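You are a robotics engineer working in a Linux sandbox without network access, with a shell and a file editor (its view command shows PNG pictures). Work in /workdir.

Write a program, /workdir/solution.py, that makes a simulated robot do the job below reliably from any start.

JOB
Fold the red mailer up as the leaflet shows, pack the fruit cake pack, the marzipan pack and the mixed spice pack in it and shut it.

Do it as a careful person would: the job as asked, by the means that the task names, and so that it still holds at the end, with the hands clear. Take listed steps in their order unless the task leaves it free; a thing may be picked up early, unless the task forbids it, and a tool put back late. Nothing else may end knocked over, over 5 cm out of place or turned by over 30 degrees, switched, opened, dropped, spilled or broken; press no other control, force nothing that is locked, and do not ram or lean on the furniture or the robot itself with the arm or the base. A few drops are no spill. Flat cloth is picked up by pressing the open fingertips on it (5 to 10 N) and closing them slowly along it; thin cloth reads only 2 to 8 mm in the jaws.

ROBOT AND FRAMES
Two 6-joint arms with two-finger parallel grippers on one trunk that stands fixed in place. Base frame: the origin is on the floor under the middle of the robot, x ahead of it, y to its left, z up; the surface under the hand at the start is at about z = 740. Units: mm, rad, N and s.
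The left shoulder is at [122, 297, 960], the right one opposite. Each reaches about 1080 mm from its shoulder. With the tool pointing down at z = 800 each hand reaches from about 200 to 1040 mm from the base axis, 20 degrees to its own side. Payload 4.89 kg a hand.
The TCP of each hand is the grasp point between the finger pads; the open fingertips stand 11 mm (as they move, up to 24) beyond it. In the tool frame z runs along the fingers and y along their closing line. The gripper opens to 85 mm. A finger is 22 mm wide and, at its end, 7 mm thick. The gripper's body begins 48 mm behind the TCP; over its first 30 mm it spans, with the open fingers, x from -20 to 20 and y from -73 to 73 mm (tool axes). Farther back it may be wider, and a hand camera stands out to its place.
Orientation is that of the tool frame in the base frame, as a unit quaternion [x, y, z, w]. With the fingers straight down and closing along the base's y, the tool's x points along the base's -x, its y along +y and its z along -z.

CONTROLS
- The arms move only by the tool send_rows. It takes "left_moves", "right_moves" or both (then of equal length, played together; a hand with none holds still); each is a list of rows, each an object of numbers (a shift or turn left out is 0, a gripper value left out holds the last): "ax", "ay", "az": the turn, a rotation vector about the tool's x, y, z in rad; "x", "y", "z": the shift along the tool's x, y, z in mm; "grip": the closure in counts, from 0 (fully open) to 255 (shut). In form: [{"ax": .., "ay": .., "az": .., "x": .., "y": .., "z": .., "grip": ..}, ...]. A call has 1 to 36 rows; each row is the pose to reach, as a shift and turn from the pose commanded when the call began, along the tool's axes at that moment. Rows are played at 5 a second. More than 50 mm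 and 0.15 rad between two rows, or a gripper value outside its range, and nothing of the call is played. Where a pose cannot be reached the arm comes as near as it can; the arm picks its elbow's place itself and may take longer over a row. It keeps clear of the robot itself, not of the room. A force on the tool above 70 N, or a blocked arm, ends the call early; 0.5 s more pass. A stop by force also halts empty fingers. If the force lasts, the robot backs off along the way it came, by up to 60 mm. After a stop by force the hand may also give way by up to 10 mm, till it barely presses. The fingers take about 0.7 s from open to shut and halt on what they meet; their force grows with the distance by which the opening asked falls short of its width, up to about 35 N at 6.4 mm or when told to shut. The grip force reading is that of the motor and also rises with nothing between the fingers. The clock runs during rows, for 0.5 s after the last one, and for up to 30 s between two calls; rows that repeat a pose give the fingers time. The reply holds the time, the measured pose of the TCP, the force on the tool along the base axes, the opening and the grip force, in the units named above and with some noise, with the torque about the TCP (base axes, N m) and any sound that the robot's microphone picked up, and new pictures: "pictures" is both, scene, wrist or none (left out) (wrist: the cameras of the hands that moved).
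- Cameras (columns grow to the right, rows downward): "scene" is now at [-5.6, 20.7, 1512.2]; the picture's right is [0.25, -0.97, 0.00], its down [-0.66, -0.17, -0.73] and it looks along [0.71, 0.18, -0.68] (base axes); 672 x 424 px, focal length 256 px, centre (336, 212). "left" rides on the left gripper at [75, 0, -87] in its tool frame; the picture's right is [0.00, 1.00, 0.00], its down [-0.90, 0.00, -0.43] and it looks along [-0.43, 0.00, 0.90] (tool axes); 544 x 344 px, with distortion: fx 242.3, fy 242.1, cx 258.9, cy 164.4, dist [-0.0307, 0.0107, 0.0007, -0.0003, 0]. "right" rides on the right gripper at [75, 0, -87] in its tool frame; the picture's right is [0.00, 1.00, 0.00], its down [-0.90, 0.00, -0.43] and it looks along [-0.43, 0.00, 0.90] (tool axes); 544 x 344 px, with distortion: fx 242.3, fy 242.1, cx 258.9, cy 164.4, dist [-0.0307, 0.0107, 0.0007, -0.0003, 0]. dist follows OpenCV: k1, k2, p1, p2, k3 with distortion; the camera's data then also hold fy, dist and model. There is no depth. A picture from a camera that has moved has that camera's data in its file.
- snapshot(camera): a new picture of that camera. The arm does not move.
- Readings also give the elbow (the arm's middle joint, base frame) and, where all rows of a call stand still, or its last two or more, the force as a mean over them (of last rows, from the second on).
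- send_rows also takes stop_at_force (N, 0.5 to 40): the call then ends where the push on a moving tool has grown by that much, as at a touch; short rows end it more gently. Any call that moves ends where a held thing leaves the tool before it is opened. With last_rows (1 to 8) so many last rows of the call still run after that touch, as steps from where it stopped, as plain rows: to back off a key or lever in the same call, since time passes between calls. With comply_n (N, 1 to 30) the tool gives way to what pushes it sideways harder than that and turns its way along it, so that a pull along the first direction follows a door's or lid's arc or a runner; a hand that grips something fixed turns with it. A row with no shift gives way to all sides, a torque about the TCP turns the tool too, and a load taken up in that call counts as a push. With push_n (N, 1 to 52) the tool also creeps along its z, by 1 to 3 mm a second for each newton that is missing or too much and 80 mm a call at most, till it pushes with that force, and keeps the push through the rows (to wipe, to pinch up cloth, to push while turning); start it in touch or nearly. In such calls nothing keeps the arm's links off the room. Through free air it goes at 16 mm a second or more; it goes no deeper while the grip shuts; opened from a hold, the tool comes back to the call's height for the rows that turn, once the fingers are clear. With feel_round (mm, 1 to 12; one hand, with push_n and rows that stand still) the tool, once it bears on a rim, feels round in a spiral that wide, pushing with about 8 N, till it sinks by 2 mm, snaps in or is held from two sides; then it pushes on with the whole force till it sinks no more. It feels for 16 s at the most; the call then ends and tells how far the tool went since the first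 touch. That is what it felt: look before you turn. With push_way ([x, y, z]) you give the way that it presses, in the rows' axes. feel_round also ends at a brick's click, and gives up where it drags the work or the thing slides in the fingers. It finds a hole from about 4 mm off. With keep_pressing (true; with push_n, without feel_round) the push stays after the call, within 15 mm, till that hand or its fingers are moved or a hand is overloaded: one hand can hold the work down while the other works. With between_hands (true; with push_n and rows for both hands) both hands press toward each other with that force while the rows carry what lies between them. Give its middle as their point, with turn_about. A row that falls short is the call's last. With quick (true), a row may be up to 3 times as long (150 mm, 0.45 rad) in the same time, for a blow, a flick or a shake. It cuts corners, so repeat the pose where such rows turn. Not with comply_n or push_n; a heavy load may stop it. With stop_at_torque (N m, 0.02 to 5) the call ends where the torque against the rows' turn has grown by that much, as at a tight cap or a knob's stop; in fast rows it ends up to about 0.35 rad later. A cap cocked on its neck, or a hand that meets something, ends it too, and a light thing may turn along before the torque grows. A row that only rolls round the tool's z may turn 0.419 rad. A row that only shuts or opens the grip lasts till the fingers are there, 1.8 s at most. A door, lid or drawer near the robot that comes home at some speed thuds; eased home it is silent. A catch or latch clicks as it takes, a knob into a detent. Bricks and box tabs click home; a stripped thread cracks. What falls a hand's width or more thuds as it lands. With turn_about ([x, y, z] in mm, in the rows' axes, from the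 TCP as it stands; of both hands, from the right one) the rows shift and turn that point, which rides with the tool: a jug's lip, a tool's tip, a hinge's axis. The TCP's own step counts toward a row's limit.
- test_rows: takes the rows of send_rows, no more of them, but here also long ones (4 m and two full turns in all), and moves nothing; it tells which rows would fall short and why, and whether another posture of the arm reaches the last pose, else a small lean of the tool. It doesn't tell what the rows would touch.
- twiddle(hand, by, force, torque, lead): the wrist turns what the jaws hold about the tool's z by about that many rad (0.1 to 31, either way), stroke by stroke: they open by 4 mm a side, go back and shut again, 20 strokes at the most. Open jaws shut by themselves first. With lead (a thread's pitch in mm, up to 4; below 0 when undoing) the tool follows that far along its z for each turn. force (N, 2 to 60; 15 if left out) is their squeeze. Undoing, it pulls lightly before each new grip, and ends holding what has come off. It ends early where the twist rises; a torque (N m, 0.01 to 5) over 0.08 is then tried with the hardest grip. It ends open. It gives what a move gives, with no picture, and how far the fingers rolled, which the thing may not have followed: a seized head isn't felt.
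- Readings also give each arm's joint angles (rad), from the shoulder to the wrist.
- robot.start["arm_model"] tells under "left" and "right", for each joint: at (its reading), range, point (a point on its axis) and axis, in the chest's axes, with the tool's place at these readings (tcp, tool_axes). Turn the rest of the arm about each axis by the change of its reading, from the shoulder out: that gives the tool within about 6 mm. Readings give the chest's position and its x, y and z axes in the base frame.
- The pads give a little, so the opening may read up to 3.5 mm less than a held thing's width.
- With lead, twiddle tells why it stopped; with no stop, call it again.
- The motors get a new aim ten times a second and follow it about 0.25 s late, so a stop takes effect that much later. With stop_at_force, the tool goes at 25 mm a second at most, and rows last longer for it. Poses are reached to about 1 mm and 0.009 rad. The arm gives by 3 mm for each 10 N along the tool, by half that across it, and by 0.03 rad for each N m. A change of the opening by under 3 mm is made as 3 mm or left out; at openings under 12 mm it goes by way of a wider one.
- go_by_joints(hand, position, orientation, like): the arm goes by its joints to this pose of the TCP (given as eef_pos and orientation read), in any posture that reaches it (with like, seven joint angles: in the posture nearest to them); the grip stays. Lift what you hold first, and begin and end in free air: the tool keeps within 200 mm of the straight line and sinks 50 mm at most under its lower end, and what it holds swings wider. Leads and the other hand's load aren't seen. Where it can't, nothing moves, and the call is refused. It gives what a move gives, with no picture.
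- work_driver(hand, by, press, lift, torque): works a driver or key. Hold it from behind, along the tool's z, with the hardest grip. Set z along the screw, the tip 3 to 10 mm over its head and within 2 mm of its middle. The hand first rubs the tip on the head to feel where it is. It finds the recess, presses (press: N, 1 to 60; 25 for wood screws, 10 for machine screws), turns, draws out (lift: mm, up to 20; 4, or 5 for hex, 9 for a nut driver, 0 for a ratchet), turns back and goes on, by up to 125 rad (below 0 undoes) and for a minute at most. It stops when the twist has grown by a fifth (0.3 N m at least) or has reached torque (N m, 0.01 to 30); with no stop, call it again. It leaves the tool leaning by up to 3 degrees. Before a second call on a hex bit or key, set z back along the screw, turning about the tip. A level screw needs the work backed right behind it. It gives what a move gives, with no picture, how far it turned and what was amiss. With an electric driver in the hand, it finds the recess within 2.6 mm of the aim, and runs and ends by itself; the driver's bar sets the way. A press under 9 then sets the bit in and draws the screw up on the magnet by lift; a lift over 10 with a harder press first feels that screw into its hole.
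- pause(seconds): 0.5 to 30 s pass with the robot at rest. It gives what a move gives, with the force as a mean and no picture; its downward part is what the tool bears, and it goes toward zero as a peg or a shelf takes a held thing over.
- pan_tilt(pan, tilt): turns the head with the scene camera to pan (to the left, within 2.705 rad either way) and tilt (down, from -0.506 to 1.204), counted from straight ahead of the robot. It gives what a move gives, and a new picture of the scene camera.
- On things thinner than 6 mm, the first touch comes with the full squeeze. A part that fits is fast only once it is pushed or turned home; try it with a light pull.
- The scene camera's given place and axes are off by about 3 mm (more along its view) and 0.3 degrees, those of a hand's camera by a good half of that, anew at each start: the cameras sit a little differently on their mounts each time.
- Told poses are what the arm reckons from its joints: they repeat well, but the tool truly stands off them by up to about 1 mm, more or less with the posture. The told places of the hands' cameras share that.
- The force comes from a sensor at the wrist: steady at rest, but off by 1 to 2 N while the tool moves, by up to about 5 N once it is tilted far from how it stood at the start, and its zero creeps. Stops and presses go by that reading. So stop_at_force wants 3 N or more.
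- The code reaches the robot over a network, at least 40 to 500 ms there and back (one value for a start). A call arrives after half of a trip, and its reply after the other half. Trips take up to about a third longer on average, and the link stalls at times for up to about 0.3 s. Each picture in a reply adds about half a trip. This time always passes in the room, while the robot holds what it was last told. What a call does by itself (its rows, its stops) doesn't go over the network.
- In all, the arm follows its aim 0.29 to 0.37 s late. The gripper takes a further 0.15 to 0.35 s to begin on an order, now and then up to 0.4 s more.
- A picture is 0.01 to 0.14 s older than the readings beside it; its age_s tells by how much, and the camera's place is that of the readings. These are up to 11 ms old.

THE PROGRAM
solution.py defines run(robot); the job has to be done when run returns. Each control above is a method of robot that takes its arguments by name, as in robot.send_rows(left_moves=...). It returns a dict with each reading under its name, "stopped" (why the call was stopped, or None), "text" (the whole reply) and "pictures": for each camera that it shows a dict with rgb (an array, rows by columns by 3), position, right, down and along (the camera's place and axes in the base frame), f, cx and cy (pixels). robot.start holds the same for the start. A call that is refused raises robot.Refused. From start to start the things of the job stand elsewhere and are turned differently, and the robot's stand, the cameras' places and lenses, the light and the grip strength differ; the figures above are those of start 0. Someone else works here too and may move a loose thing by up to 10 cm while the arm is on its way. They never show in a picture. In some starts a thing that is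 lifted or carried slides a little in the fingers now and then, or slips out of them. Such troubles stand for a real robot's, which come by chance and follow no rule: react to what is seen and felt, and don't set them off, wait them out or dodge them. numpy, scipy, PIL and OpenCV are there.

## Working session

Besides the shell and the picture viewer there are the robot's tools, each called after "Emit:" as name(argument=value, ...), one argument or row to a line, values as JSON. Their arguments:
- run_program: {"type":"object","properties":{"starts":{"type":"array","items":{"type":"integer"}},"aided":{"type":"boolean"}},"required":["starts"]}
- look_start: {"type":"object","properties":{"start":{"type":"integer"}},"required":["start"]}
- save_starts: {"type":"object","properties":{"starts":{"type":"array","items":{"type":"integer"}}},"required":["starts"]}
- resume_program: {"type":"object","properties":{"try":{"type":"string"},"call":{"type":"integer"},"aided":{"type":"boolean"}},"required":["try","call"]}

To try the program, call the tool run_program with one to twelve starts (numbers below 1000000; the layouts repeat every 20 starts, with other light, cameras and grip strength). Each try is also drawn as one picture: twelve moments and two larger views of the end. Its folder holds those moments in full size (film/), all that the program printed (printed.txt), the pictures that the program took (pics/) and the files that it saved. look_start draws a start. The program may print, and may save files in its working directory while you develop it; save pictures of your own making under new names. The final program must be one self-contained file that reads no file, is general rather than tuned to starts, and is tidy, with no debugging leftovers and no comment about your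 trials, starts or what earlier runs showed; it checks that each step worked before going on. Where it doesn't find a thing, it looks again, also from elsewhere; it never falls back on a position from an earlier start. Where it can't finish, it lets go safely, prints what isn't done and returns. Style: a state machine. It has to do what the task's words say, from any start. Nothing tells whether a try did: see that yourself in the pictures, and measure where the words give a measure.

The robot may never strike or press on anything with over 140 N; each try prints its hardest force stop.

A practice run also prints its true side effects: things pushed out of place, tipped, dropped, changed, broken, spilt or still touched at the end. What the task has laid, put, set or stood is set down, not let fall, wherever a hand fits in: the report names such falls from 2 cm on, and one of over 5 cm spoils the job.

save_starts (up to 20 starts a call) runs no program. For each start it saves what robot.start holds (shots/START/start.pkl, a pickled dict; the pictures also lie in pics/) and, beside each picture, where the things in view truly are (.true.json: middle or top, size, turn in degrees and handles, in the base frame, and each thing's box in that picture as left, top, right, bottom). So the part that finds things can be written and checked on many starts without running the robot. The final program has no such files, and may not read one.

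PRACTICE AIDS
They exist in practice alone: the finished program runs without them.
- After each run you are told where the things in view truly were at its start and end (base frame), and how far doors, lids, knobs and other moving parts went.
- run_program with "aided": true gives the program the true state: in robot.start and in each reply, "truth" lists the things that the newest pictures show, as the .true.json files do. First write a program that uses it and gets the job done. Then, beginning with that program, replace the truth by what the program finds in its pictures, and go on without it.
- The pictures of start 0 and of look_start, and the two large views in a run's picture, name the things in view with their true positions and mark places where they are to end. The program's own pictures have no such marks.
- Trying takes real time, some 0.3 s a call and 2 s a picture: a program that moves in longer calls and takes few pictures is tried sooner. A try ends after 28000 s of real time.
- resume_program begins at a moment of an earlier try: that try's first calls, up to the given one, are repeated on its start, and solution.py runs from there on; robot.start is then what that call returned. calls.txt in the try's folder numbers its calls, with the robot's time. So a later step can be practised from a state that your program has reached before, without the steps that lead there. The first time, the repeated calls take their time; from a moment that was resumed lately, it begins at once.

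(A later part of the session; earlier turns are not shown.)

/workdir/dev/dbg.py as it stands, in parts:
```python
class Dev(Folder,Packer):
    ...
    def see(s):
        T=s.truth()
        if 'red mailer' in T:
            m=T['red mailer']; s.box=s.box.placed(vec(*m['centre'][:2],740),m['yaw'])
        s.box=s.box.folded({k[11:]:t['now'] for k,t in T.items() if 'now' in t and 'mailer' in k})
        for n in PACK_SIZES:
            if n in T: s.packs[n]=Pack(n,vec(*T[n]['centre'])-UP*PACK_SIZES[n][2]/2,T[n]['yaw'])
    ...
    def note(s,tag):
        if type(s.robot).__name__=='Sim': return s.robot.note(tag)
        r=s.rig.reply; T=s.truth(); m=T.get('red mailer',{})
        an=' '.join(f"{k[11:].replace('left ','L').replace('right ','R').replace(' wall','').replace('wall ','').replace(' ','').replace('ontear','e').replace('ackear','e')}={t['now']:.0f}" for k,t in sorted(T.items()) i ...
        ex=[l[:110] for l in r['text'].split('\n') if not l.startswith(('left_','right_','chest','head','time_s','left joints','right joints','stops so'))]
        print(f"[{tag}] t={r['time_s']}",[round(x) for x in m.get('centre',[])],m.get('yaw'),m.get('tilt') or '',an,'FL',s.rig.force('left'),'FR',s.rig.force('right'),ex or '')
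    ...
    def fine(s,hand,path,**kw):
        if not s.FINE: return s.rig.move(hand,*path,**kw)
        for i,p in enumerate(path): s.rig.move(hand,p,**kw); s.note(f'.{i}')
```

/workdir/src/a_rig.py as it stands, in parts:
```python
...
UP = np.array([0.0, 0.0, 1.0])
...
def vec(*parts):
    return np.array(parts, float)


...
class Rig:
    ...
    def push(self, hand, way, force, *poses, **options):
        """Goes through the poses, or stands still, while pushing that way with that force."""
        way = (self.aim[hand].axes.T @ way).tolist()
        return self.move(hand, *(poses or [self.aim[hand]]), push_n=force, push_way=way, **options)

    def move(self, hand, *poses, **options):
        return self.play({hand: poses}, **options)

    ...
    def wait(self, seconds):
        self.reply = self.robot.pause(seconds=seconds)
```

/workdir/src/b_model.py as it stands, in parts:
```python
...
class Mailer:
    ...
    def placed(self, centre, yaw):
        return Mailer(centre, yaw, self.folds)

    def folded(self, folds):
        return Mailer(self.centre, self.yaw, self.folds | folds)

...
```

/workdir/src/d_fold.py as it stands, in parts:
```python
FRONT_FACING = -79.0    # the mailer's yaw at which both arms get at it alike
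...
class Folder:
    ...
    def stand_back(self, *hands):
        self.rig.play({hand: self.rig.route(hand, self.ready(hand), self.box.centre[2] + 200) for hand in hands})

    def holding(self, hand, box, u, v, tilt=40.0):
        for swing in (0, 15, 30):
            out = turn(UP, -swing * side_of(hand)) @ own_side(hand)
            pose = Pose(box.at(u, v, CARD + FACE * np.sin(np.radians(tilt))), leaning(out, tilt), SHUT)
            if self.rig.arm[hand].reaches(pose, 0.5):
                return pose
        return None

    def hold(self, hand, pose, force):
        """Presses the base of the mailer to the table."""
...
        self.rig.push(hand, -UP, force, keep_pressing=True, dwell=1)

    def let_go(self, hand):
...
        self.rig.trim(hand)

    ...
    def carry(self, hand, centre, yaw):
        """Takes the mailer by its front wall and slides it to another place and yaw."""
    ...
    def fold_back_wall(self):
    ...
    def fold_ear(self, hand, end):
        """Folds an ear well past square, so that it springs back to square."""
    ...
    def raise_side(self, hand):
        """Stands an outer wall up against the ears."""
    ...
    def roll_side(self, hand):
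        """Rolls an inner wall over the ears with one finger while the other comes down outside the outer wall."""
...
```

```bash
cd /workdir; cat src/d_fold.py src/e_pack.py dev/dbg.py dev/e10.py dev/t2.py dev/mk.sh dev/loc.py
```

```text
FRONT_FACING = -79.0    # the mailer's yaw at which both arms get at it alike


def own_side(hand):
    return heading(FRONT_FACING) * side_of(hand)


def leaning(way, tilt):
    """Tool axes that lean out that way, with the camera on the upper side."""
    return tool(-way, way, tilt)


def arc(length, out, angle):
    return length * (out * np.cos(np.radians(angle)) + UP * np.sin(np.radians(angle)))


class Folder:
    """The moves that fold the mailer."""

    def ready(self, hand):
        home = unit((self.rig.arm[hand].foot - self.box.centre) * vec(1, 1, 0))
        for share in np.linspace(0.0, 1.0, 6):
            out = unit(own_side(hand) * (1 - share) + home * share)
            pose = Pose(self.box.centre + out * 210 + UP * 220, leaning(out, 40), SHUT)
            if self.rig.arm[hand].reaches(pose, 0.6):
                break
        return pose

    def stand_back(self, *hands):
        self.rig.play({hand: self.rig.route(hand, self.ready(hand), self.box.centre[2] + 200) for hand in hands})

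    def holding(self, hand, box, u, v, tilt=40.0):
        for swing in (0, 15, 30):
            out = turn(UP, -swing * side_of(hand)) @ own_side(hand)
            pose = Pose(box.at(u, v, CARD + FACE * np.sin(np.radians(tilt))), leaning(out, tilt), SHUT)
            if self.rig.arm[hand].reaches(pose, 0.5):
                return pose
        return None

    def hold(self, hand, pose, force):
        """Presses the base of the mailer to the table."""
        self.rig.move(hand, pose.backed(130).moved(UP * 20), pose.moved(UP * 20), pose.moved(UP * 3))
        self.rig.push(hand, -UP, force, keep_pressing=True, dwell=1)

    def let_go(self, hand):
        self.rig.move(hand, self.rig.aim[hand].moved(UP * 20), self.rig.aim[hand].backed(130).moved(UP * 20))
        self.rig.trim(hand)

    def upright(self, hand, point, out):
        """Fingers straight down with a flat side towards a flap's edge, the camera outwards if the wrist allows it."""
        for camera in (out, -out):
            if self.rig.arm[hand].reaches(Pose(point, tool(camera))):
                return tool(camera)
        return None

    def prise(self, hand, hinge, out, length, axes, force, top):
        """Lifts a flat flap by the friction on its edge until its crease takes a set, and gets under the edge."""
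        rig = self.rig
        start = Pose(hinge + out * (length + FACE + 6) - UP * 0.6, axes, SHUT)
        rig.move(hand, *rig.route(hand, start.moved(UP * 20), hinge[2] + 120))
        rig.trim(hand)
        rig.move(hand, start, step=12)
        rig.push(hand, -out, force, dwell=1)
        self.note("pushed")
        for low, high in ((0.0, top / 2), (top / 2, top)):
            now = rig.aim[hand].moved(-arc(length, out, low))
            rig.push(hand, -arc(1.0, out, low * 1.4), force,
                     *[now.moved(arc(length, out, angle)) for angle in np.linspace(low, high, 6)[1:]])
            self.note("lifted")
        rig.move(hand, Pose((*start.tip[:2], rig.aim[hand].tip[2]), axes), start.moved(UP * 4))
        rig.trim(hand)

    def wall_worker(self, box, v):
        return "right" if box.way(0, v) @ own_side("right") > 0 else "left"

    def fold_front_wall(self):
        rig, box = self.rig, self.box
        hand = self.wall_worker(box, -1)
        out = box.way(0, -1)
        side = box.way(1, 0) @ own_side(hand)
        sign = 1.0 if side > 0 else -1.0
        axes = self.upright(hand, box.at(0, -135), out)
        self.hold(other(hand), self.holding(other(hand), box, -22 * sign, 30, 45), 35)
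        self.prise(hand, box.at(-22 * sign, -HALF_WIDTH), out, 57.3, axes, 16, 50)
        self.note("set")
        hinge = box.at(40 * side, -HALF_WIDTH)
        line = [(63, 3), (54, 3), (47, 14), (38, 24), (20, 34), (0, 38)]
        path = [Pose(hinge + out * (ahead + FACE) + UP * height, axes) for ahead, height in line]
        bend = [box.folded({"front wall": angle}).point("front wall", 40 * side, -HALF_WIDTH - 44) for angle in (105, 122, 137)]
        path += [Pose(point + out * (FACE + 1) + UP, axes) for point in bend]
        rig.move(hand, *path, step=15)
        rig.wait(4.0)
        self.note("over")
        rig.move(hand, *path[-2:-6:-1], path[-5].moved(out * 15 + UP * 60))
        self.let_go(other(hand))

    def carry(self, hand, centre, yaw):
        """Takes the mailer by its front wall and slides it to another place and yaw."""
        rig, box = self.rig, self.box
        turning = wrap(yaw - box.yaw)
        stages = [box, box.placed(centre, box.yaw)] + [box.placed(centre, box.yaw + turning * k / 8) for k in range(1, 9)]
        for sign in (1, -1):
            path = [Pose(stage.at(0, -HALF_WIDTH, 16), tool(stage.way(sign, 0))) for stage in stages]
            rolls = [rig.arm[hand].solve(pose) for pose in path]
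            if all(rig.arm[hand].reaches(pose) for pose in path) and np.abs(np.diff(np.array(rolls)[:, -1])).max() < 2:
                break
        else:
            return False
        above = path[0].moved(box.way(0, -1) * 6).gripping(counts(45))
        rig.move(hand, *rig.route(hand, above.moved(UP * 70), box.centre[2] + 200), above.moved(UP * 20))
        rig.move(hand, path[0].gripping(SHUT), dwell=4)
        self.note("pinched")
        rig.move(hand, *[pose.moved(UP * 4) for pose in path], path[-1], step=25, swing=0.11)
        self.note("carried")
        away = path[-1].moved(stages[-1].way(0, -1) * 6).gripping(counts(40))
        rig.move(hand, path[-1].gripping(counts(40)), away, away, away.moved(UP * 80))
        self.box = stages[-1]
        return True

    def fold_back_wall(self):
        rig, box = self.rig, self.box
        hand = "left"
        out, hinge, length = box.way(0, 1), box.at(0, HALF_WIDTH), 224.6
        self.hold(other(hand), self.holding(other(hand), box, 0, 3, 33), 30)
        axes = tool(out, out, 45)
        outside = Pose(hinge + out * (length + 25) - UP * 26, axes, SHUT)
        rig.move(hand, *rig.route(hand, outside, box.centre[2] + 150))
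        path = [Pose(hinge + out * (length - 6) - UP * 26, axes)]
        path += [Pose(hinge + arc(length - 2, out, angle), axes).backed(-25).moved(axes[:, 0] * FACE) for angle in (4, 14, 25, 36)]
        for angle, radius in ((50, 185), (62, 150), (74, 105), (86, 60), (98, 46), (112, 46), (126, 46), (141, 46)):
            path.append(box.folded({"back wall": angle}).touching("back wall", 0, HALF_WIDTH + radius, axes))
        self.fine(hand, path, step=22)
        rig.wait(4.0)
        self.note("over")
        rig.move(hand, *path[-2:-5:-1], path[-4].moved(out * 45), path[-4].moved(out * 150 + UP * 40), step=25)
        self.let_go(other(hand))

    def fold_ear(self, hand, end):
        """Folds an ear well past square, so that it springs back to square."""
        rig, box, side = self.rig, self.box, side_of(hand)
        ear, wall, sign = f"{hand} {end} ear", f"{end} wall", 1.0 if end == "back" else -1.0
        rest = box.folds[wall]
        path = []
        for angle, wall_angle, tilt, swing in EAR_PATH:
            axes = leaning(turn(UP, -swing * side * (end == "back")) @ box.way(side, 0), tilt)
            bent = box.folded({ear: angle, wall: rest + wall_angle})
            path.append(bent.touching(ear, side * 131, sign * (HALF_WIDTH + 22), axes))
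        outside = path[0].moved(box.way(0, sign) * 14)
        rig.move(hand, outside.moved(box.way(side, 0) * 60 + UP * 70), outside.moved(box.way(side, 0) * 25), outside)
        self.fine(hand, path, step=15)
        rig.wait(4.0)
        self.note(ear + " over")
        rig.move(hand, *path[-2:2:-1], path[3].moved(box.way(side, 0) * 50 + UP * 20), step=25)

    def raise_side(self, hand):
        """Stands an outer wall up against the ears."""
        rig, box, side = self.rig, self.box, side_of(hand)
        out, hinge, length = box.way(side, 0), box.at(side * HALF_LENGTH, 0), 119.3
        self.prise(hand, hinge, out, length, tool(-out), 10, 44)
        self.note("set")
        axes = leaning(out, 40)
        path = [Pose(hinge + out * (length + 20) + UP * 12, axes), Pose(hinge + out * (length - 15) + UP * 12, axes)]
        path += [Pose(hinge + arc(length - 2, out, angle), axes).backed(-25).moved(-axes[:, 0] * FACE) for angle in (25, 38)]
        for angle, radius in ((52, 85), (66, 65), (80, 48), (90, 44)):
            path.append(box.folded({hand + " outer wall": angle}).touching(
                hand + " outer wall", side * (HALF_LENGTH + radius), 0, axes))
        self.fine(hand, path, step=20)
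        rig.wait(1.5)
        self.note("raised")
        rig.move(hand, path[-2], path[-3], path[-4].moved(out * 25), path[-4].moved(out * 50 + UP * 70), step=25)

    def roll_side(self, hand):
        """Rolls an inner wall over the ears with one finger while the other comes down outside the outer wall."""
        rig, box, side = self.rig, self.box, side_of(hand)
        opening = 46.0
        axes = tool(box.way(0, -1))

        def at(inner_pad, height):
            return Pose(box.at(side * (inner_pad + opening / 2), 0, height - 2), axes, counts(opening))

        rig.move(hand, *rig.route(hand, at(205, 62), box.centre[2] + 200))
        self.fine(hand, [at(*point) for point in ROLL_PATH], step=12)
        self.note("rolled")
        self.let_go(other(hand))
        low = ROLL_PATH[-1][1] - 2
        rig.move(hand, *[Pose(box.at(side * (96 - width / 2), 0, low + 2), axes, counts(width)) for width in (38, 30, 22, 14)])
        self.note("closing")
        rig.move(hand, Pose(box.at(side * 90, 0, low + 3), axes, SHUT), dwell=4)
        self.note("pinched")
        rig.move(hand, rig.aim[hand].gripping(counts(32)), dwell=2)
        rig.move(hand, rig.aim[hand].moved(UP * 100))


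ROLL_PATH = ((175, 70), (150, 85), (125, 96), (100, 100), (80, 96), (64, 86), (54, 74), (51, 62), (51, 48), (51, 32), (51, 14))
EAR_PATH = ((0, 0, 45, 0), (25, 5, 45, 0), (50, 8, 45, 0), (75, 8, 42, 5), (100, 4, 38, 10), (120, -3, 34, 15),
            (140, -7, 30, 20), (158, -9, 28, 22))


class Grasp:
    """A way to hold a pack: where the camera points seen from its length, the tilt towards the camera, the height."""

    def __init__(self, camera, tilt, height):
        self.camera, self.tilt, self.height = camera, tilt, height

    def span(self, pack):
        return pack.size[1] if self.camera % 180 == 0 else pack.size[0]

    def pose(self, pack):
        """The pose in which the fingertips, which draw back as they open, stand beside the pack."""
        camera = heading(pack.yaw + self.camera)
        axes = tool(camera, camera, self.tilt)
        height = self.height + FACE * abs(np.sin(np.radians(self.tilt)))
        tips = pack.foot + UP * height - camera * np.tan(np.radians(self.tilt)) * (pack.size[2] - height) / 2
        return Pose(tips + axes[:, 2] * draw_back(self.span(pack)), axes)


def draw_back(width):
    """How far the fingertips stand behind their shut place at this opening."""
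    return 57.2 - np.sqrt(57.5 ** 2 - (width / 2 - 5.5) ** 2)


class Packer:
    """The moves that handle the packs."""

    def take(self, hand, pack, grasp):
        rig, pose, span = self.rig, grasp.pose(pack), grasp.span(pack)
        pose = pose.gripping(counts(span + 30))
        rig.move(hand, *rig.route(hand, pose.moved(UP * 60), pack.foot[2] + 150), pose.moved(UP * 25))
        rig.move(hand, pose, step=15)
        rig.move(hand, pose.gripping(counts(span - 3.5)), dwell=4)
        self.note(f"took {rig.width(hand)}")

    def put(self, hand, pack, grasp, height):
        rig, pose, span = self.rig, grasp.pose(pack), grasp.span(pack)
        rig.move(hand, *rig.route(hand, pose.moved(UP * 12), pose.tip[2] + height), step=30)
        rig.move(hand, pose.moved(UP * 0.5), step=6)
        rig.move(hand, pose.gripping(counts(span + 7)), dwell=3)
        rig.move(hand, pose.moved(UP * 90))


class Dev(Folder,Packer):
    def __init__(s,robot):
        s.rig=Rig(robot); s.robot=robot; s.box=Mailer((0,0,740),0); s.packs={}; s.see(); np.set_printoptions(precision=1,suppress=True)
    def truth(s): return {t['name']:t for t in s.rig.reply['truth']}
    def see(s):
        T=s.truth()
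        if 'red mailer' in T:
            m=T['red mailer']; s.box=s.box.placed(vec(*m['centre'][:2],740),m['yaw'])
        s.box=s.box.folded({k[11:]:t['now'] for k,t in T.items() if 'now' in t and 'mailer' in k})
        for n in PACK_SIZES:
            if n in T: s.packs[n]=Pack(n,vec(*T[n]['centre'])-UP*PACK_SIZES[n][2]/2,T[n]['yaw'])
    def park(s,name,x,y):
        for k in range(2):
            p=s.packs[name]
            g=min((Grasp(c,0,5) for c in(0,180)),key=lambda g:np.cos(np.radians(p.yaw+g.camera)))
            s.rig.move('left',*s.rig.route('left',g.pose(p).moved(UP*(150-60*k)),900)); s.see()
        p=s.packs[name]; s.take('left',p,g); s.put('left',Pack(name,(x,y,740),180-g.camera),g,35); s.see()
    def note(s,tag):
        if type(s.robot).__name__=='Sim': return s.robot.note(tag)
        r=s.rig.reply; T=s.truth(); m=T.get('red mailer',{})
        an=' '.join(f"{k[11:].replace('left ','L').replace('right ','R').replace(' wall','').replace('wall ','').replace(' ','').replace('ontear','e').replace('ackear','e')}={t['now']:.0f}" for k,t in sorted(T.items()) if abs(t.get('now',0))>1.5)
        ex=[l[:110] for l in r['text'].split('\n') if not l.startswith(('left_','right_','chest','head','time_s','left joints','right joints','stops so'))]
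        print(f"[{tag}] t={r['time_s']}",[round(x) for x in m.get('centre',[])],m.get('yaw'),m.get('tilt') or '',an,'FL',s.rig.force('left'),'FR',s.rig.force('right'),ex or '')
    FINE=False
    def fine(s,hand,path,**kw):
        if not s.FINE: return s.rig.move(hand,*path,**kw)
        for i,p in enumerate(path): s.rig.move(hand,p,**kw); s.note(f'.{i}')
def run(robot):
    j=Dev(robot); rig=j.rig
    rig.move('right',Pose((450,-450,1050),tool(vec(-1,0,0))))
    j.park(SPICE,650,-260); j.park(MARZIPAN,650,-190)
    j.stand_back('left'); j.stand_back('right'); j.see(); j.note('ready')
    j.fold_front_wall(); rig.move('right',Pose((520,-250,1000),leaning(vec(0,-1,0),30))); j.see(); j.note('front')
    W=vec(690,160,740)
    print(j.carry('left',W,40)); j.stand_back('left','right'); j.see(); j.note('moved')
    j.fold_back_wall(); j.stand_back('left'); j.see(); j.note('back')
    print(j.carry('right',W,FRONT_FACING)); j.stand_back('left','right'); j.see(); j.note('moved')
exec(open('dev/loc.py').read())
s=Sim.load('/tmp/s1.pkl'); j=Dev(s); t=time.time()
j.hold('left',j.holding('left',j.box,-25,0),20)
j.fold_ear('right','back'); j.fold_ear('right','front'); j.let_go('left')
j.hold('right',j.holding('right',j.box,25,0,35),25)
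j.fold_ear('left','back'); j.fold_ear('left','front'); j.see(); j.note('ears')
j.raise_side('left'); j.let_go('right');j.note('x')
j.hold('left',j.holding('left',j.box,-25,0,35),25)
j.raise_side('right'); j.note('x'); s.save('/tmp/s2.pkl'); s.frames=[]
j.FINE=True; j.roll_side('right'); j.note('x')
s.sheet('v1.png',[(0,1,-.1)],cols=6,last=18,scale=.7,W=260,H=220,centre=(60,0,110))
#!/bin/bash
# mk.sh file... : solution.py = sources + dev hooks + the given dev files
cd /workdir; cat src/*.py dev/dbg.py "$@" > solution.py
import sys,time,glob; sys.path.insert(0,'/workdir/dev')
from sim import Sim
for _f in sorted(glob.glob('/workdir/src/*.py'))+['/workdir/dev/dbg.py']: exec(compile(open(_f).read(),_f,'exec'))
```

Emit:
run_program(
  starts=[9],
  aided=true,
)

```text
start 9: the program ran to its end; ended at 155 s after 54 calls; force stops 1, the hardest at 70 N; side effects: none; picture: runs/017_start9/film.png
truly, at the start (base frame, mm): red mailer middle [774.0, 333.0, 741.0], turned 180.0 degrees; fruit cake pack middle [796.0, 608.0, 755.0], turned 11.0 degrees; red mailer inside top [774.0, 329.0, 743.0], turned 180.0 degrees; marzipan pack middle [631.0, 66.0, 749.0], turned 81.0 degrees; mixed spice pack middle [733.0, 4.0, 750.0], turned 159.0 degrees; red mailer right front ear middle [658.0, 420.0, 741.0], turned to -0.0 degrees (shut 90.0, open 0.0); red mailer right inner wall middle [587.0, 333.0, 741.0], turned to -0.0 degrees (shut 90.0, open 0.0); red mailer right wall top middle [619.0, 333.0, 741.0], turned to -0.0 degrees (shut 90.0, open 0.0); red mailer right lid wing middle [669.0, 157.0, 741.0], turned to 0.0 degrees (shut 90.0, open 0.0); red mailer right outer wall middle [651.0, 333.0, 741.0], turned to -0.0 degrees (shut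 90.0, open 0.0); red mailer tuck flap middle [772.0, 75.0, 741.0], turned to -0.0 degrees (shut 90.0, open 0.0); red mailer lid middle [773.0, 158.0, 741.0], turned to -0.0 degrees (shut 90.0, open 0.0); red mailer right back ear middle [657.0, 246.0, 741.0], turned to 0.0 degrees (shut 90.0, open 0.0); red mailer front wall middle [774.0, 420.0, 741.0], turned to 0.0 degrees (shut 90.0, open 0.0)
truly, at the end (base frame, mm): red mailer middle [690.0, 162.0, 741.0], turned -78.0 degrees; fruit cake pack middle [796.0, 608.0, 755.0], turned 11.0 degrees; red mailer inside top [694.0, 163.0, 743.0], turned -78.0 degrees; marzipan pack middle [650.0, -189.0, 749.0], turned 0.0 degrees; mixed spice pack middle [650.0, -259.0, 750.0], turned -180.0 degrees; red mailer left lid wing middle [791.0, 288.0, 815.0], turned to 0.2 degrees (shut 90.0, open 0.0); red mailer right lid wing middle [832.0, 86.0, 816.0], turned to 1.1 degrees (shut 90.0, open 0.0); red mailer right inner wall middle [728.0, -21.0, 742.0], turned to -0.0 degrees (shut 90.0, open 0.0); red mailer left inner wall middle [652.0, 345.0, 742.0], turned to -0.1 degrees (shut 90.0, open 0.0); red mailer right front ear middle [650.0, 35.0, 768.0], turned to -0.0 degrees (shut 90.0, open 0.0); red mailer left front ear middle [603.0, 262.0, 768.0], turned to -0.0 degrees (shut 90.0, open 0.0); red mailer left wall top middle [659.0, 314.0, 742.0], turned to -0.0 degrees (shut 90.0, open 0.0); red mailer right wall top middle [722.0, 10.0, 742.0], turned to -0.0 degrees (shut 90.0, open 0.0); red mailer left outer wall middle [665.0, 282.0, 742.0], turned to 0.1 degrees (shut 90.0, open 0.0); red mailer right outer wall middle [715.0, 42.0, 742.0], turned to 0.1 degrees (shut 90.0, open 0.0); red mailer left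 back ear middle [751.0, 293.0, 749.0], turned to 0.2 degrees (shut 90.0, open 0.0)
truly, parts that move: red mailer right front ear turns from 90 (shut) to 0 (open) degrees: -0 at the start, -0 to -0 on the way, -0 at the end; red mailer right inner wall turns from 90 (shut) to 0 (open) degrees: -0 at the start, -0 to -0 on the way, -0 at the end; red mailer right wall top turns from 90 (shut) to 0 (open) degrees: -0 at the start, -0 to -0 on the way, -0 at the end; red mailer right lid wing turns from 90 (shut) to 0 (open) degrees: 0 at the start, 0 to 1.1 on the way, 1.1 at the end; red mailer right outer wall turns from 90 (shut) to 0 (open) degrees: -0 at the start, -0 to 0.5 on the way, 0.1 at the end; red mailer tuck flap turns from 90 (shut) to 0 (open) degrees: -0 at the start, -19.7 to -0 on the way, -18.5 at the end; red mailer lid turns from 90 (shut) to 0 (open) degrees: -0 at the start, -0 to 118.9 on the way, 64.9 at the end; red mailer right back ear turns from 90 (shut) to 0 (open) degrees: 0 at the start, 0 to 0.8 on the way, 0.7 at the end
[took 35.8] t=13.0 [774, 333, 741] 180.0   FL [ 0.2 -0.1  0.2] FR [0.6 0.9 0.6] 
[took 33.9] t=30.4 [774, 333, 741] 180.0   FL [0.3 0.3 0.4] FR [-0.3  1.1  0.3] 
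[ready] t=48.6 [774, 333, 741] 180.0   FL [-0.6  1.6 -0.4] FR [-0.7  3.4  1.5] 
[pushed] t=62.2 [774, 333, 741] 180.0   FL [-1.9  8.1  3. ] FR [-6.4 -0.8 33.5] 
[lifted] t=63.9 [774, 333, 741] 180.0  front=24 FL [ 0.2 13.4 -0.1] FR [-6.5 -1.6 34. ] 
[lifted] t=65.6 [774, 333, 741] 180.0  front=52 FL [-1.4 11.6  7.2] FR [-6.2 -1.4 33.5] 
[set] t=66.7 [774, 333, 741] 180.0  front=21 FL [-0.1 -1.1  1.8] FR [-6.8 -2.7 34. ] 
[over] t=74.3 [774, 333, 741] 180.0  front=134 FL [0.2 3.4 1.3] FR [-6.  -0.7 33.4] 
[front] t=81.0 [773, 331, 742] 180.0  front=77 FL [-0.2  0.4  0.1] FR [-0.8  2.8  1.4] 
[pinched] t=88.2 [774, 332, 742] 180.0  front=90 FL [-0.1  0.1  0.2] FR [-1.2  1.8  1.8] 
[carried] t=95.7 [687, 160, 743] 40.0 1 front=89 FL [0.  0.5 0. ] FR [-0.8  1.8  1.8] 
True
[moved] t=106.3 [687, 161, 742] 40.0  front=77 FL [-0.6  1.1 -0.6] FR [0.1 2.2 1.4] 
[over] t=126.2 [695, 154, 741] 39.0  back=20 front=76 lid=119 tuckflap=-18 FL [-0.9  1.7 -1.1] FR [0.3 1.9 3.1] 
[back] t=136.9 [740, 57, 742] 30.0  back=17 front=76 lid=67 tuckflap=-18 FL [-0.5  1.3 -0.9] FR [-0.4  1.8  1. ] 
[pinched] t=143.7 [739, 58, 742] 30.0  back=16 front=90 lid=65 FL [-0.6  1.5 -0.5] FR [0.3 0.  1.3] 
[carried] t=150.6 [690, 162, 742] -78.0  back=16 front=90 lid=65 FL [-0.9  1.8 -0.9] FR [-0.8 -0.2  3. ] 
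True
[moved] t=155.1 [690, 162, 741] -78.0   FL [-0.5  1.9 -0.2] FR [-0.1  2.4  2. ]
```

View /workdir/runs/017_start9/film.png

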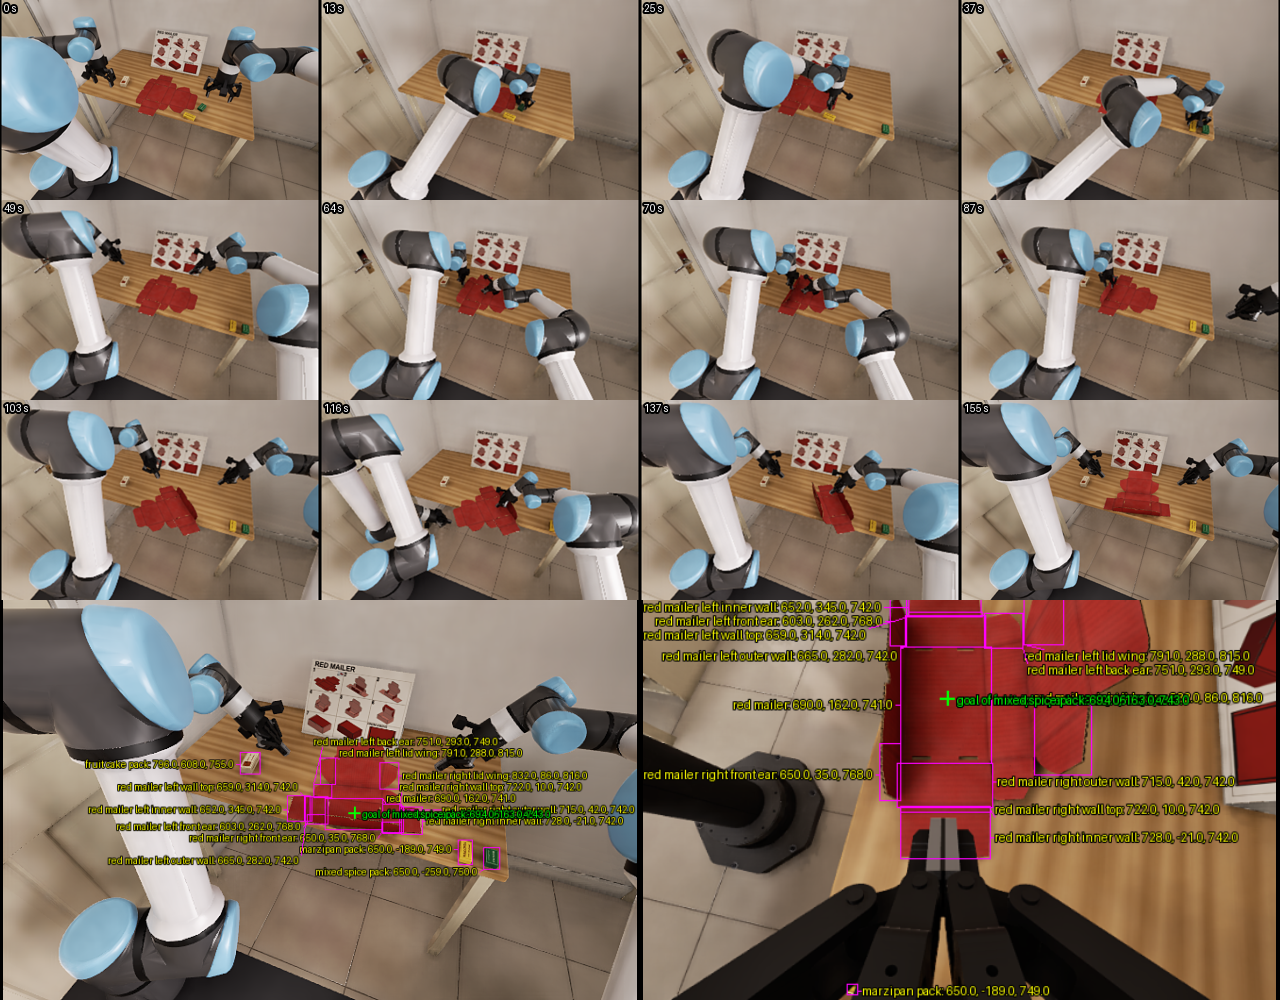

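```bash
cd /workdir; cat runs/017_start9/calls.txt | cut -c1-200; ls runs/017_start9 runs/017_start9/film
```

```text
1 2.8 s send_rows
2 6.5 s send_rows
3 8.0 s send_rows
4 9.9 s send_rows
5 10.9 s send_rows
6 13.0 s send_rows
7 16.3 s send_rows
8 17.4 s send_rows
9 19.2 s send_rows
10 20.3 s send_rows
11 23.9 s send_rows
12 25.3 s send_rows
13 27.2 s send_rows
14 28.3 s send_rows
15 30.4 s send_rows
16 33.9 s send_rows
17 35.0 s send_rows
18 36.9 s send_rows
19 37.9 s send_rows
20 42.8 s send_rows
21 48.6 s send_rows
22 50.9 s send_rows
23 52.0 s send_rows
24 58.0 s send_rows
25 60.1 s send_rows
26 61.2 s send_rows
27 62.2 s send_rows
28 63.9 s send_rows
29 65.6 s send_rows
30 66.7 s send_rows
31 69.8 s send_rows
32 74.3 s pause
33 76.2 s send_rows
34 77.7 s send_rows
35 81.0 s send_rows
36 86.5 s send_rows
37 88.2 s send_rows
38 95.7 s send_rows
39 98.0 s send_rows
40 103.5 s send_rows
41 106.3 s send_rows
42 108.6 s send_rows
43 109.7 s send_rows
44 116.3 s send_rows
45 121.5 s send_rows
46 126.2 s pause
47 129.0 s send_rows
48 130.5 s send_rows
49 136.9 s send_rows
50 142.0 s send_rows
51 143.7 s send_rows
52 150.6 s send_rows
53 152.7 s send_rows
54 155.1 s send_rows
runs/017_start9:
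calls.txt
film
film.png
pics
printed.txt
solution.py

runs/017_start9/film:
00_0s.png
01_13s.png
02_25s.png
03_37s.png
04_49s.png
05_64s.png
06_70s.png
07_87s.png
08_103s.png
09_116s.png
10_137s.png
11_155s.png
```

```bash
cd /workdir; cat > dev/e11.py <<'EOF'
def run(robot):
    j=Dev(robot); rig=j.rig; j.FINE=True
    j.box=j.box.placed(vec(687,161,740),40)
    j.fold_back_wall()
EOF
dev/mk.sh dev/e11.py
```

```text
(no output)
```

Emit:
resume_program(
  try="runs/017_start9",
  call=41,
  aided=true,
)

```text
start 9: the program ran to its end; ended at 139 s after 19 calls; force stops 0; side effects: none; picture: runs/018_start9/film.png
truly, at the start (base frame, mm): red mailer middle [774.0, 333.0, 741.0], turned 180.0 degrees; fruit cake pack middle [796.0, 608.0, 755.0], turned 11.0 degrees; red mailer inside top [774.0, 329.0, 743.0], turned 180.0 degrees; marzipan pack middle [631.0, 66.0, 749.0], turned 81.0 degrees; mixed spice pack middle [733.0, 4.0, 750.0], turned 159.0 degrees; red mailer right front ear middle [658.0, 420.0, 741.0], turned to -0.0 degrees (shut 90.0, open 0.0); red mailer right inner wall middle [587.0, 333.0, 741.0], turned to -0.0 degrees (shut 90.0, open 0.0); red mailer right wall top middle [619.0, 333.0, 741.0], turned to -0.0 degrees (shut 90.0, open 0.0); red mailer right lid wing middle [669.0, 157.0, 741.0], turned to 0.0 degrees (shut 90.0, open 0.0); red mailer right outer wall middle [651.0, 333.0, 741.0], turned to -0.0 degrees (shut 90.0, open 0.0); red mailer tuck flap middle [772.0, 75.0, 741.0], turned to -0.0 degrees (shut 90.0, open 0.0); red mailer lid middle [773.0, 158.0, 741.0], turned to -0.0 degrees (shut 90.0, open 0.0); red mailer right back ear middle [657.0, 246.0, 741.0], turned to 0.0 degrees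 (shut 90.0, open 0.0); red mailer front wall middle [774.0, 420.0, 741.0], turned to 0.0 degrees (shut 90.0, open 0.0)
truly, at the end (base frame, mm): red mailer middle [689.0, 160.0, 741.0], turned 39.0 degrees; fruit cake pack middle [796.0, 608.0, 755.0], turned 11.0 degrees; red mailer inside top [687.0, 163.0, 743.0], turned 39.0 degrees; marzipan pack middle [650.0, -189.0, 749.0], turned 0.0 degrees; mixed spice pack middle [650.0, -259.0, 750.0], turned -180.0 degrees; red mailer tuck flap middle [581.0, 292.0, 901.0], turned to 0.7 degrees (shut 90.0, open 0.0); red mailer lid middle [615.0, 250.0, 839.0], turned to -22.3 degrees (shut 90.0, open 0.0); red mailer front wall middle [731.0, 109.0, 769.0], turned to 76.5 degrees (shut 90.0, open 0.0); red mailer left front ear middle [641.0, 35.0, 768.0], turned to -0.0 degrees (shut 90.0, open 0.0); red mailer left lid wing middle [535.0, 185.0, 840.0], turned to 0.2 degrees (shut 90.0, open 0.0); red mailer right lid wing middle [695.0, 316.0, 840.0], turned to 1.1 degrees (shut 90.0, open 0.0); red mailer left outer wall middle [595.0, 82.0, 741.0], turned to 0.0 degrees (shut 90.0, open 0.0); red mailer back wall middle [646.0, 213.0, 769.0], turned to 70.5 degrees (shut 90.0, open 0.0); red mailer left back ear middle [556.0, 139.0, 768.0], turned to -0.0 degrees (shut 90.0, open 0.0); red mailer left wall top middle [570.0, 61.0, 741.0], turned to 0.0 degrees (shut 90.0, open 0.0); red mailer right front ear middle [821.0, 183.0, 768.0], turned to -0.0 degrees (shut 90.0, open 0.0)
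truly, parts that move: red mailer right front ear turns from 90 (shut) to 0 (open) degrees: -0 at the start, -0 to -0 on the way, -0 at the end; red mailer right inner wall turns from 90 (shut) to 0 (open) degrees: -0 at the start, -0 to -0 on the way, -0 at the end; red mailer right wall top turns from 90 (shut) to 0 (open) degrees: -0 at the start, -0 to -0 on the way, -0 at the end; red mailer right lid wing turns from 90 (shut) to 0 (open) degrees: 0 at the start, 0 to 1.1 on the way, 1.1 at the end; red mailer right outer wall turns from 90 (shut) to 0 (open) degrees: -0 at the start, -0 to 0.5 on the way, 0 at the end; red mailer tuck flap turns from 90 (shut) to 0 (open) degrees: -0 at the start, -0 to 4 on the way, 0.7 at the end; red mailer lid turns from 90 (shut) to 0 (open) degrees: -0 at the start, -46.7 to 15 on the way, -22.3 at the end; red mailer right back ear turns from 90 (shut) to 0 (open) degrees: 0 at the start, 0 to 0.8 on the way, -0 at the end
[.0] t=117.5 [688, 161, 741] 40.0  front=77 FL [-1.   2.  -0.7] FR [-7.6 -1.1 29.8] 
[.1] t=118.4 [688, 161, 741] 40.0  back=2 front=77 lid=2 FL [-1.4  2.9 -2. ] FR [-7.4 -0.5 29. ] 
[.2] t=119.4 [688, 161, 741] 40.0  back=8 front=77 lid=7 FL [-2.1  2.5 -2.5] FR [-7.4 -0.6 28.5] 
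[.3] t=120.5 [688, 161, 741] 40.0  back=15 front=77 lid=12 tuckflap=3 FL [-0.7  3.5 -3.1] FR [-6.8 -0.3 28.7] 
[.4] t=121.6 [688, 161, 741] 40.0  back=25 front=77 lid=14 tuckflap=4 FL [-1.   3.1 -2.5] FR [-7.2 -0.4 29.2] 
[.5] t=122.9 [688, 161, 741] 40.0  back=41 front=77 lid=12 tuckflap=3 FL [-2.1  3.7 -1.8] FR [-6.9 -0.4 29. ] 
[.6] t=124.2 [688, 161, 741] 40.0  back=52 front=77 lid=15 FL [-2.   3.6 -1.7] FR [-7.1 -0.4 28.6] 
[.7] t=125.5 [688, 161, 741] 40.0  back=67 front=77 lid=12 FL [-2.   4.2 -0.1] FR [-6.8  0.1 29. ] 
[.8] t=126.8 [688, 161, 741] 40.0  back=83 front=77 lid=7 FL [-3.3  4.7  0.9] FR [-6.7  0.  29.2] 
[.9] t=127.6 [688, 161, 741] 40.0  back=96 front=77 lid=4 FL [-3.   4.1  1.1] FR [-6.1 -0.7 28.5] 
[.10] t=128.5 [688, 161, 741] 40.0  back=108 front=77 lid=-8 FL [-6.   7.2 -1.1] FR [-5.7 -1.  28.6] 
[.11] t=129.4 [690, 160, 741] 39.0  back=120 front=76 lid=-26 FL [-6.4  9.8  3.4] FR [-0.6 -0.9 28.4] 
[.12] t=130.3 [690, 160, 741] 39.0  back=134 front=76 lid=-46 FL [-4.4  8.   5.4] FR [-0.6 -1.1 28.2] 
[over] t=134.8 [690, 160, 741] 39.0  back=134 front=76 lid=-47 FL [-4.   7.4  4.9] FR [-0.8 -1.2 28.1]
```

```bash
cd /workdir; python - <<'EOF'
s=open('src/d_fold.py').read()
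s=s.replace("""        self.fine(hand, path, step=22)
        rig.wait(4.0)""","""        rig.move(hand, path[0])
        self.fine(hand, path[1:], step=8)
        rig.wait(4.0)""")
open('src/d_fold.py','w').write(s)
EOF
cat > dev/e11.py <<'EOF'
def run(robot):
    j=Dev(robot); rig=j.rig
    j.box=j.box.placed(vec(687,161,740),40); W=vec(690,160,740)
    j.fold_back_wall(); j.stand_back('left'); j.see(); j.note('back')
    print(j.carry('right',W,FRONT_FACING)); j.see(); j.stand_back('left','right'); j.see(); j.note('moved')
    print(j.box.folds)
    j.hold('left',j.holding('left',j.box,-25,0),20)
    j.fold_ear('right','back'); j.note('e'); j.fold_ear('right','front'); j.note('e'); j.let_go('left')
    j.hold('right',j.holding('right',j.box,25,0,35),25)
    j.fold_ear('left','back'); j.note('e'); j.fold_ear('left','front'); j.see(); j.note('ears')
EOF
dev/mk.sh dev/e11.py
```

```text
(no output)
```

Emit:
resume_program(
  try="runs/017_start9",
  call=41,
  aided=true,
)

```text
start 9: the program ran to its end; ended at 223 s after 36 calls; force stops 0; side effects: gift box is still touched; picture: runs/019_start9/film.png
truly, at the start (base frame, mm): red mailer middle [774.0, 333.0, 741.0], turned 180.0 degrees; fruit cake pack middle [796.0, 608.0, 755.0], turned 11.0 degrees; red mailer inside top [774.0, 329.0, 743.0], turned 180.0 degrees; marzipan pack middle [631.0, 66.0, 749.0], turned 81.0 degrees; mixed spice pack middle [733.0, 4.0, 750.0], turned 159.0 degrees; red mailer right front ear middle [658.0, 420.0, 741.0], turned to -0.0 degrees (shut 90.0, open 0.0); red mailer right inner wall middle [587.0, 333.0, 741.0], turned to -0.0 degrees (shut 90.0, open 0.0); red mailer right wall top middle [619.0, 333.0, 741.0], turned to -0.0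 degrees (shut 90.0, open 0.0); red mailer right lid wing middle [669.0, 157.0, 741.0], turned to 0.0 degrees (shut 90.0, open 0.0); red mailer right outer wall middle [651.0, 333.0, 741.0], turned to -0.0 degrees (shut 90.0, open 0.0); red mailer tuck flap middle [772.0, 75.0, 741.0], turned to -0.0 degrees (shut 90.0, open 0.0); red mailer lid middle [773.0, 158.0, 741.0], turned to -0.0 degrees (shut 90.0, open 0.0); red mailer right back ear middle [657.0, 246.0, 741.0], turned to 0.0 degrees (shut 90.0, open 0.0); red mailer front wall middle [774.0, 420.0, 741.0], turned to 0.0 degrees (shut 90.0, open 0.0)
truly, at the end (base frame, mm): red mailer middle [691.0, 161.0, 741.0], turned -79.0 degrees; red mailer inside top [695.0, 162.0, 743.0], turned -79.0 degrees; marzipan pack middle [650.0, -189.0, 749.0], turned 0.0 degrees; mixed spice pack middle [650.0, -259.0, 750.0], turned -180.0 degrees; red mailer left inner wall middle [654.0, 344.0, 742.0], turned to -0.0 degrees (shut 90.0, open 0.0); red mailer right front ear middle [664.0, 65.0, 777.0], turned to 92.1 degrees (shut 90.0, open 0.0); red mailer left wall top middle [660.0, 313.0, 742.0], turned to -0.0 degrees (shut 90.0, open 0.0); red mailer right back ear middle [756.0, 83.0, 778.0], turned to 90.7 degrees (shut 90.0, open 0.0); red mailer front wall middle [622.0, 147.0, 768.0], turned to 67.8 degrees (shut 90.0, open 0.0); red mailer back wall middle [762.0, 175.0, 767.0], turned to 62.2 degrees (shut 90.0, open 0.0); red mailer left outer wall middle [667.0, 281.0, 742.0], turned to 0.5 degrees (shut 90.0, open 0.0); red mailer right outer wall middle [715.0, 41.0, 742.0], turned to 0.0 degrees (shut 90.0, open 0.0); red mailer left front ear middle [629.0, 240.0, 777.0], turned to 91.5 degrees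 (shut 90.0, open 0.0); red mailer left back ear middle [721.0, 258.0, 778.0], turned to 92.5 degrees (shut 90.0, open 0.0); red mailer right wall top middle [721.0, 9.0, 742.0], turned to -0.0 degrees (shut 90.0, open 0.0); red mailer lid middle [819.0, 187.0, 829.0], turned to -22.9 degrees (shut 90.0, open 0.0)
truly, parts that move: red mailer right front ear turns from 90 (shut) to 0 (open) degrees: -0 at the start, -0 to 159.4 on the way, 92.1 at the end; red mailer right inner wall turns from 90 (shut) to 0 (open) degrees: -0 at the start, -0 to -0 on the way, -0 at the end; red mailer right wall top turns from 90 (shut) to 0 (open) degrees: -0 at the start, -0 to -0 on the way, -0 at the end; red mailer right lid wing turns from 90 (shut) to 0 (open) degrees: 0 at the start, 0 to 1.1 on the way, 1.1 at the end; red mailer right outer wall turns from 90 (shut) to 0 (open) degrees: -0 at the start, -0 to 0.5 on the way, 0 at the end; red mailer tuck flap turns from 90 (shut) to 0 (open) degrees: -0 at the start, -0 to 1.1 on the way, 1 at the end; red mailer lid turns from 90 (shut) to 0 (open) degrees: -0 at the start, -47.5 to 9 on the way, -22.9 at the end; red mailer right back ear turns from 90 (shut) to 0 (open) degrees: 0 at the start, -1.3 to 158.3 on the way, 90.7 at the end
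[over] t=133.3 [688, 161, 741] 40.0  back=135 front=77 lid=-48 FL [-5.1  7.8  3.9] FR [-4.9 -1.3 28.3] 
[back] t=144.7 [688, 160, 741] 40.0  back=71 front=77 lid=-23 FL [-1.   1.6 -0.5] FR [-0.1  2.5  1.3] 
[pinched] t=151.7 [687, 161, 742] 40.0  back=69 front=90 FL [-0.6  1.9 -0.5] FR [-0.4  0.2  0.9] 
[carried] t=157.8 [690, 161, 742] -79.0  back=68 front=90 lid=-23 FL [-0.4  1.8 -0.7] FR [0.2 0.2 1.2] 
True
[moved] t=162.3 [690, 161, 741] -79.0   FL [-0.4  2.  -0.5] FR [-0.8  2.1  1.7] 
{'base': 0.0, 'front wall': 76.7, 'back wall': 68.1, 'lid': -22.9, 'tuck flap': 1.0, 'right front ear': -0.0, 'right back ear': -1.3, 'right outer wall': 0.1, 'right wall top': -0.0, 'right inner wall': -0.0, 'right lid wing': 1.1, 'left front ear': -0.0, 'left back ear': -1.3, 'left outer wall': 0.6, 'left wall top': 0.0, 'left inner wall': -0.0, 'left lid wing': 0.2}
[right back ear over] t=176.8 [690, 161, 741] -79.0  back=62 front=77 lid=-23 Rbe=157 FL [-4.4  0.4 19.9] FR [-0.5  0.9  1.7] 
[e] t=179.7 [690, 161, 741] -79.0  back=62 front=77 Rbe=91 FL [-4.3  0.7 19.8] FR [-1.4  2.3  1.4] 
[right front ear over] t=190.8 [690, 161, 741] -79.0  back=62 front=68 Rbe=91 Rfre=159 FL [-2.1  1.2 19.2] FR [0.  1.1 0.7] 
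[e] t=192.8 [690, 161, 741] -79.0  back=62 front=68 Rbe=91 Rfre=92 FL [-2.2  1.8 19.1] FR [-0.4  2.   1.9] 
[left back ear over] t=208.3 [691, 161, 741] -79.0  back=62 front=68 Lbe=158 lid=-23 Rbe=91 Rfre=92 FL [-1.3  1.5 -0.1] FR [-6.4  0.7 25.8] 
[e] t=210.6 [691, 161, 741] -79.0  back=62 front=68 Lbe=92 Rbe=91 Rfre=92 FL [-0.1  1.6 -0.7] FR [-6.   0.3 26.2] 
[left front ear over] t=220.7 [691, 161, 741] -79.0  back=62 front=68 Lbe=92 Lfre=158 Rbe=91 Rfre=92 FL [ 0.4  1.8 -0.3] FR [-3.8  1.8 25.4] 
[ears] t=222.8 [691, 161, 741] -79.0  back=62 front=68 Lbe=92 Lfre=92 Rbe=91 Rfre=92 FL [-0.3  1.6 -0.5] FR [-3.6  1.6 25.2]
```

```bash
cd /workdir; tail -3 runs/019_start9/calls.txt; cat > dev/e12.py <<'EOF'
def run(robot):
    j=Dev(robot); rig=j.rig; j.note('go')
    j.box=j.box.placed(vec(691,161,740),-79).folded({'front wall':68,'back wall':62})
    rig.push('right',-UP,25,keep_pressing=True,dwell=1)
    j.raise_side('left'); j.let_go('right');j.note('x')
    j.hold('left',j.holding('left',j.box,-25,0,35),25)
    j.raise_side('right'); j.note('x')
    j.FINE=True; j.roll_side('right'); j.note('x')
EOF
dev/mk.sh dev/e12.py
```

```text
75 216.2 s send_rows
76 220.7 s pause
77 222.8 s send_rows
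```

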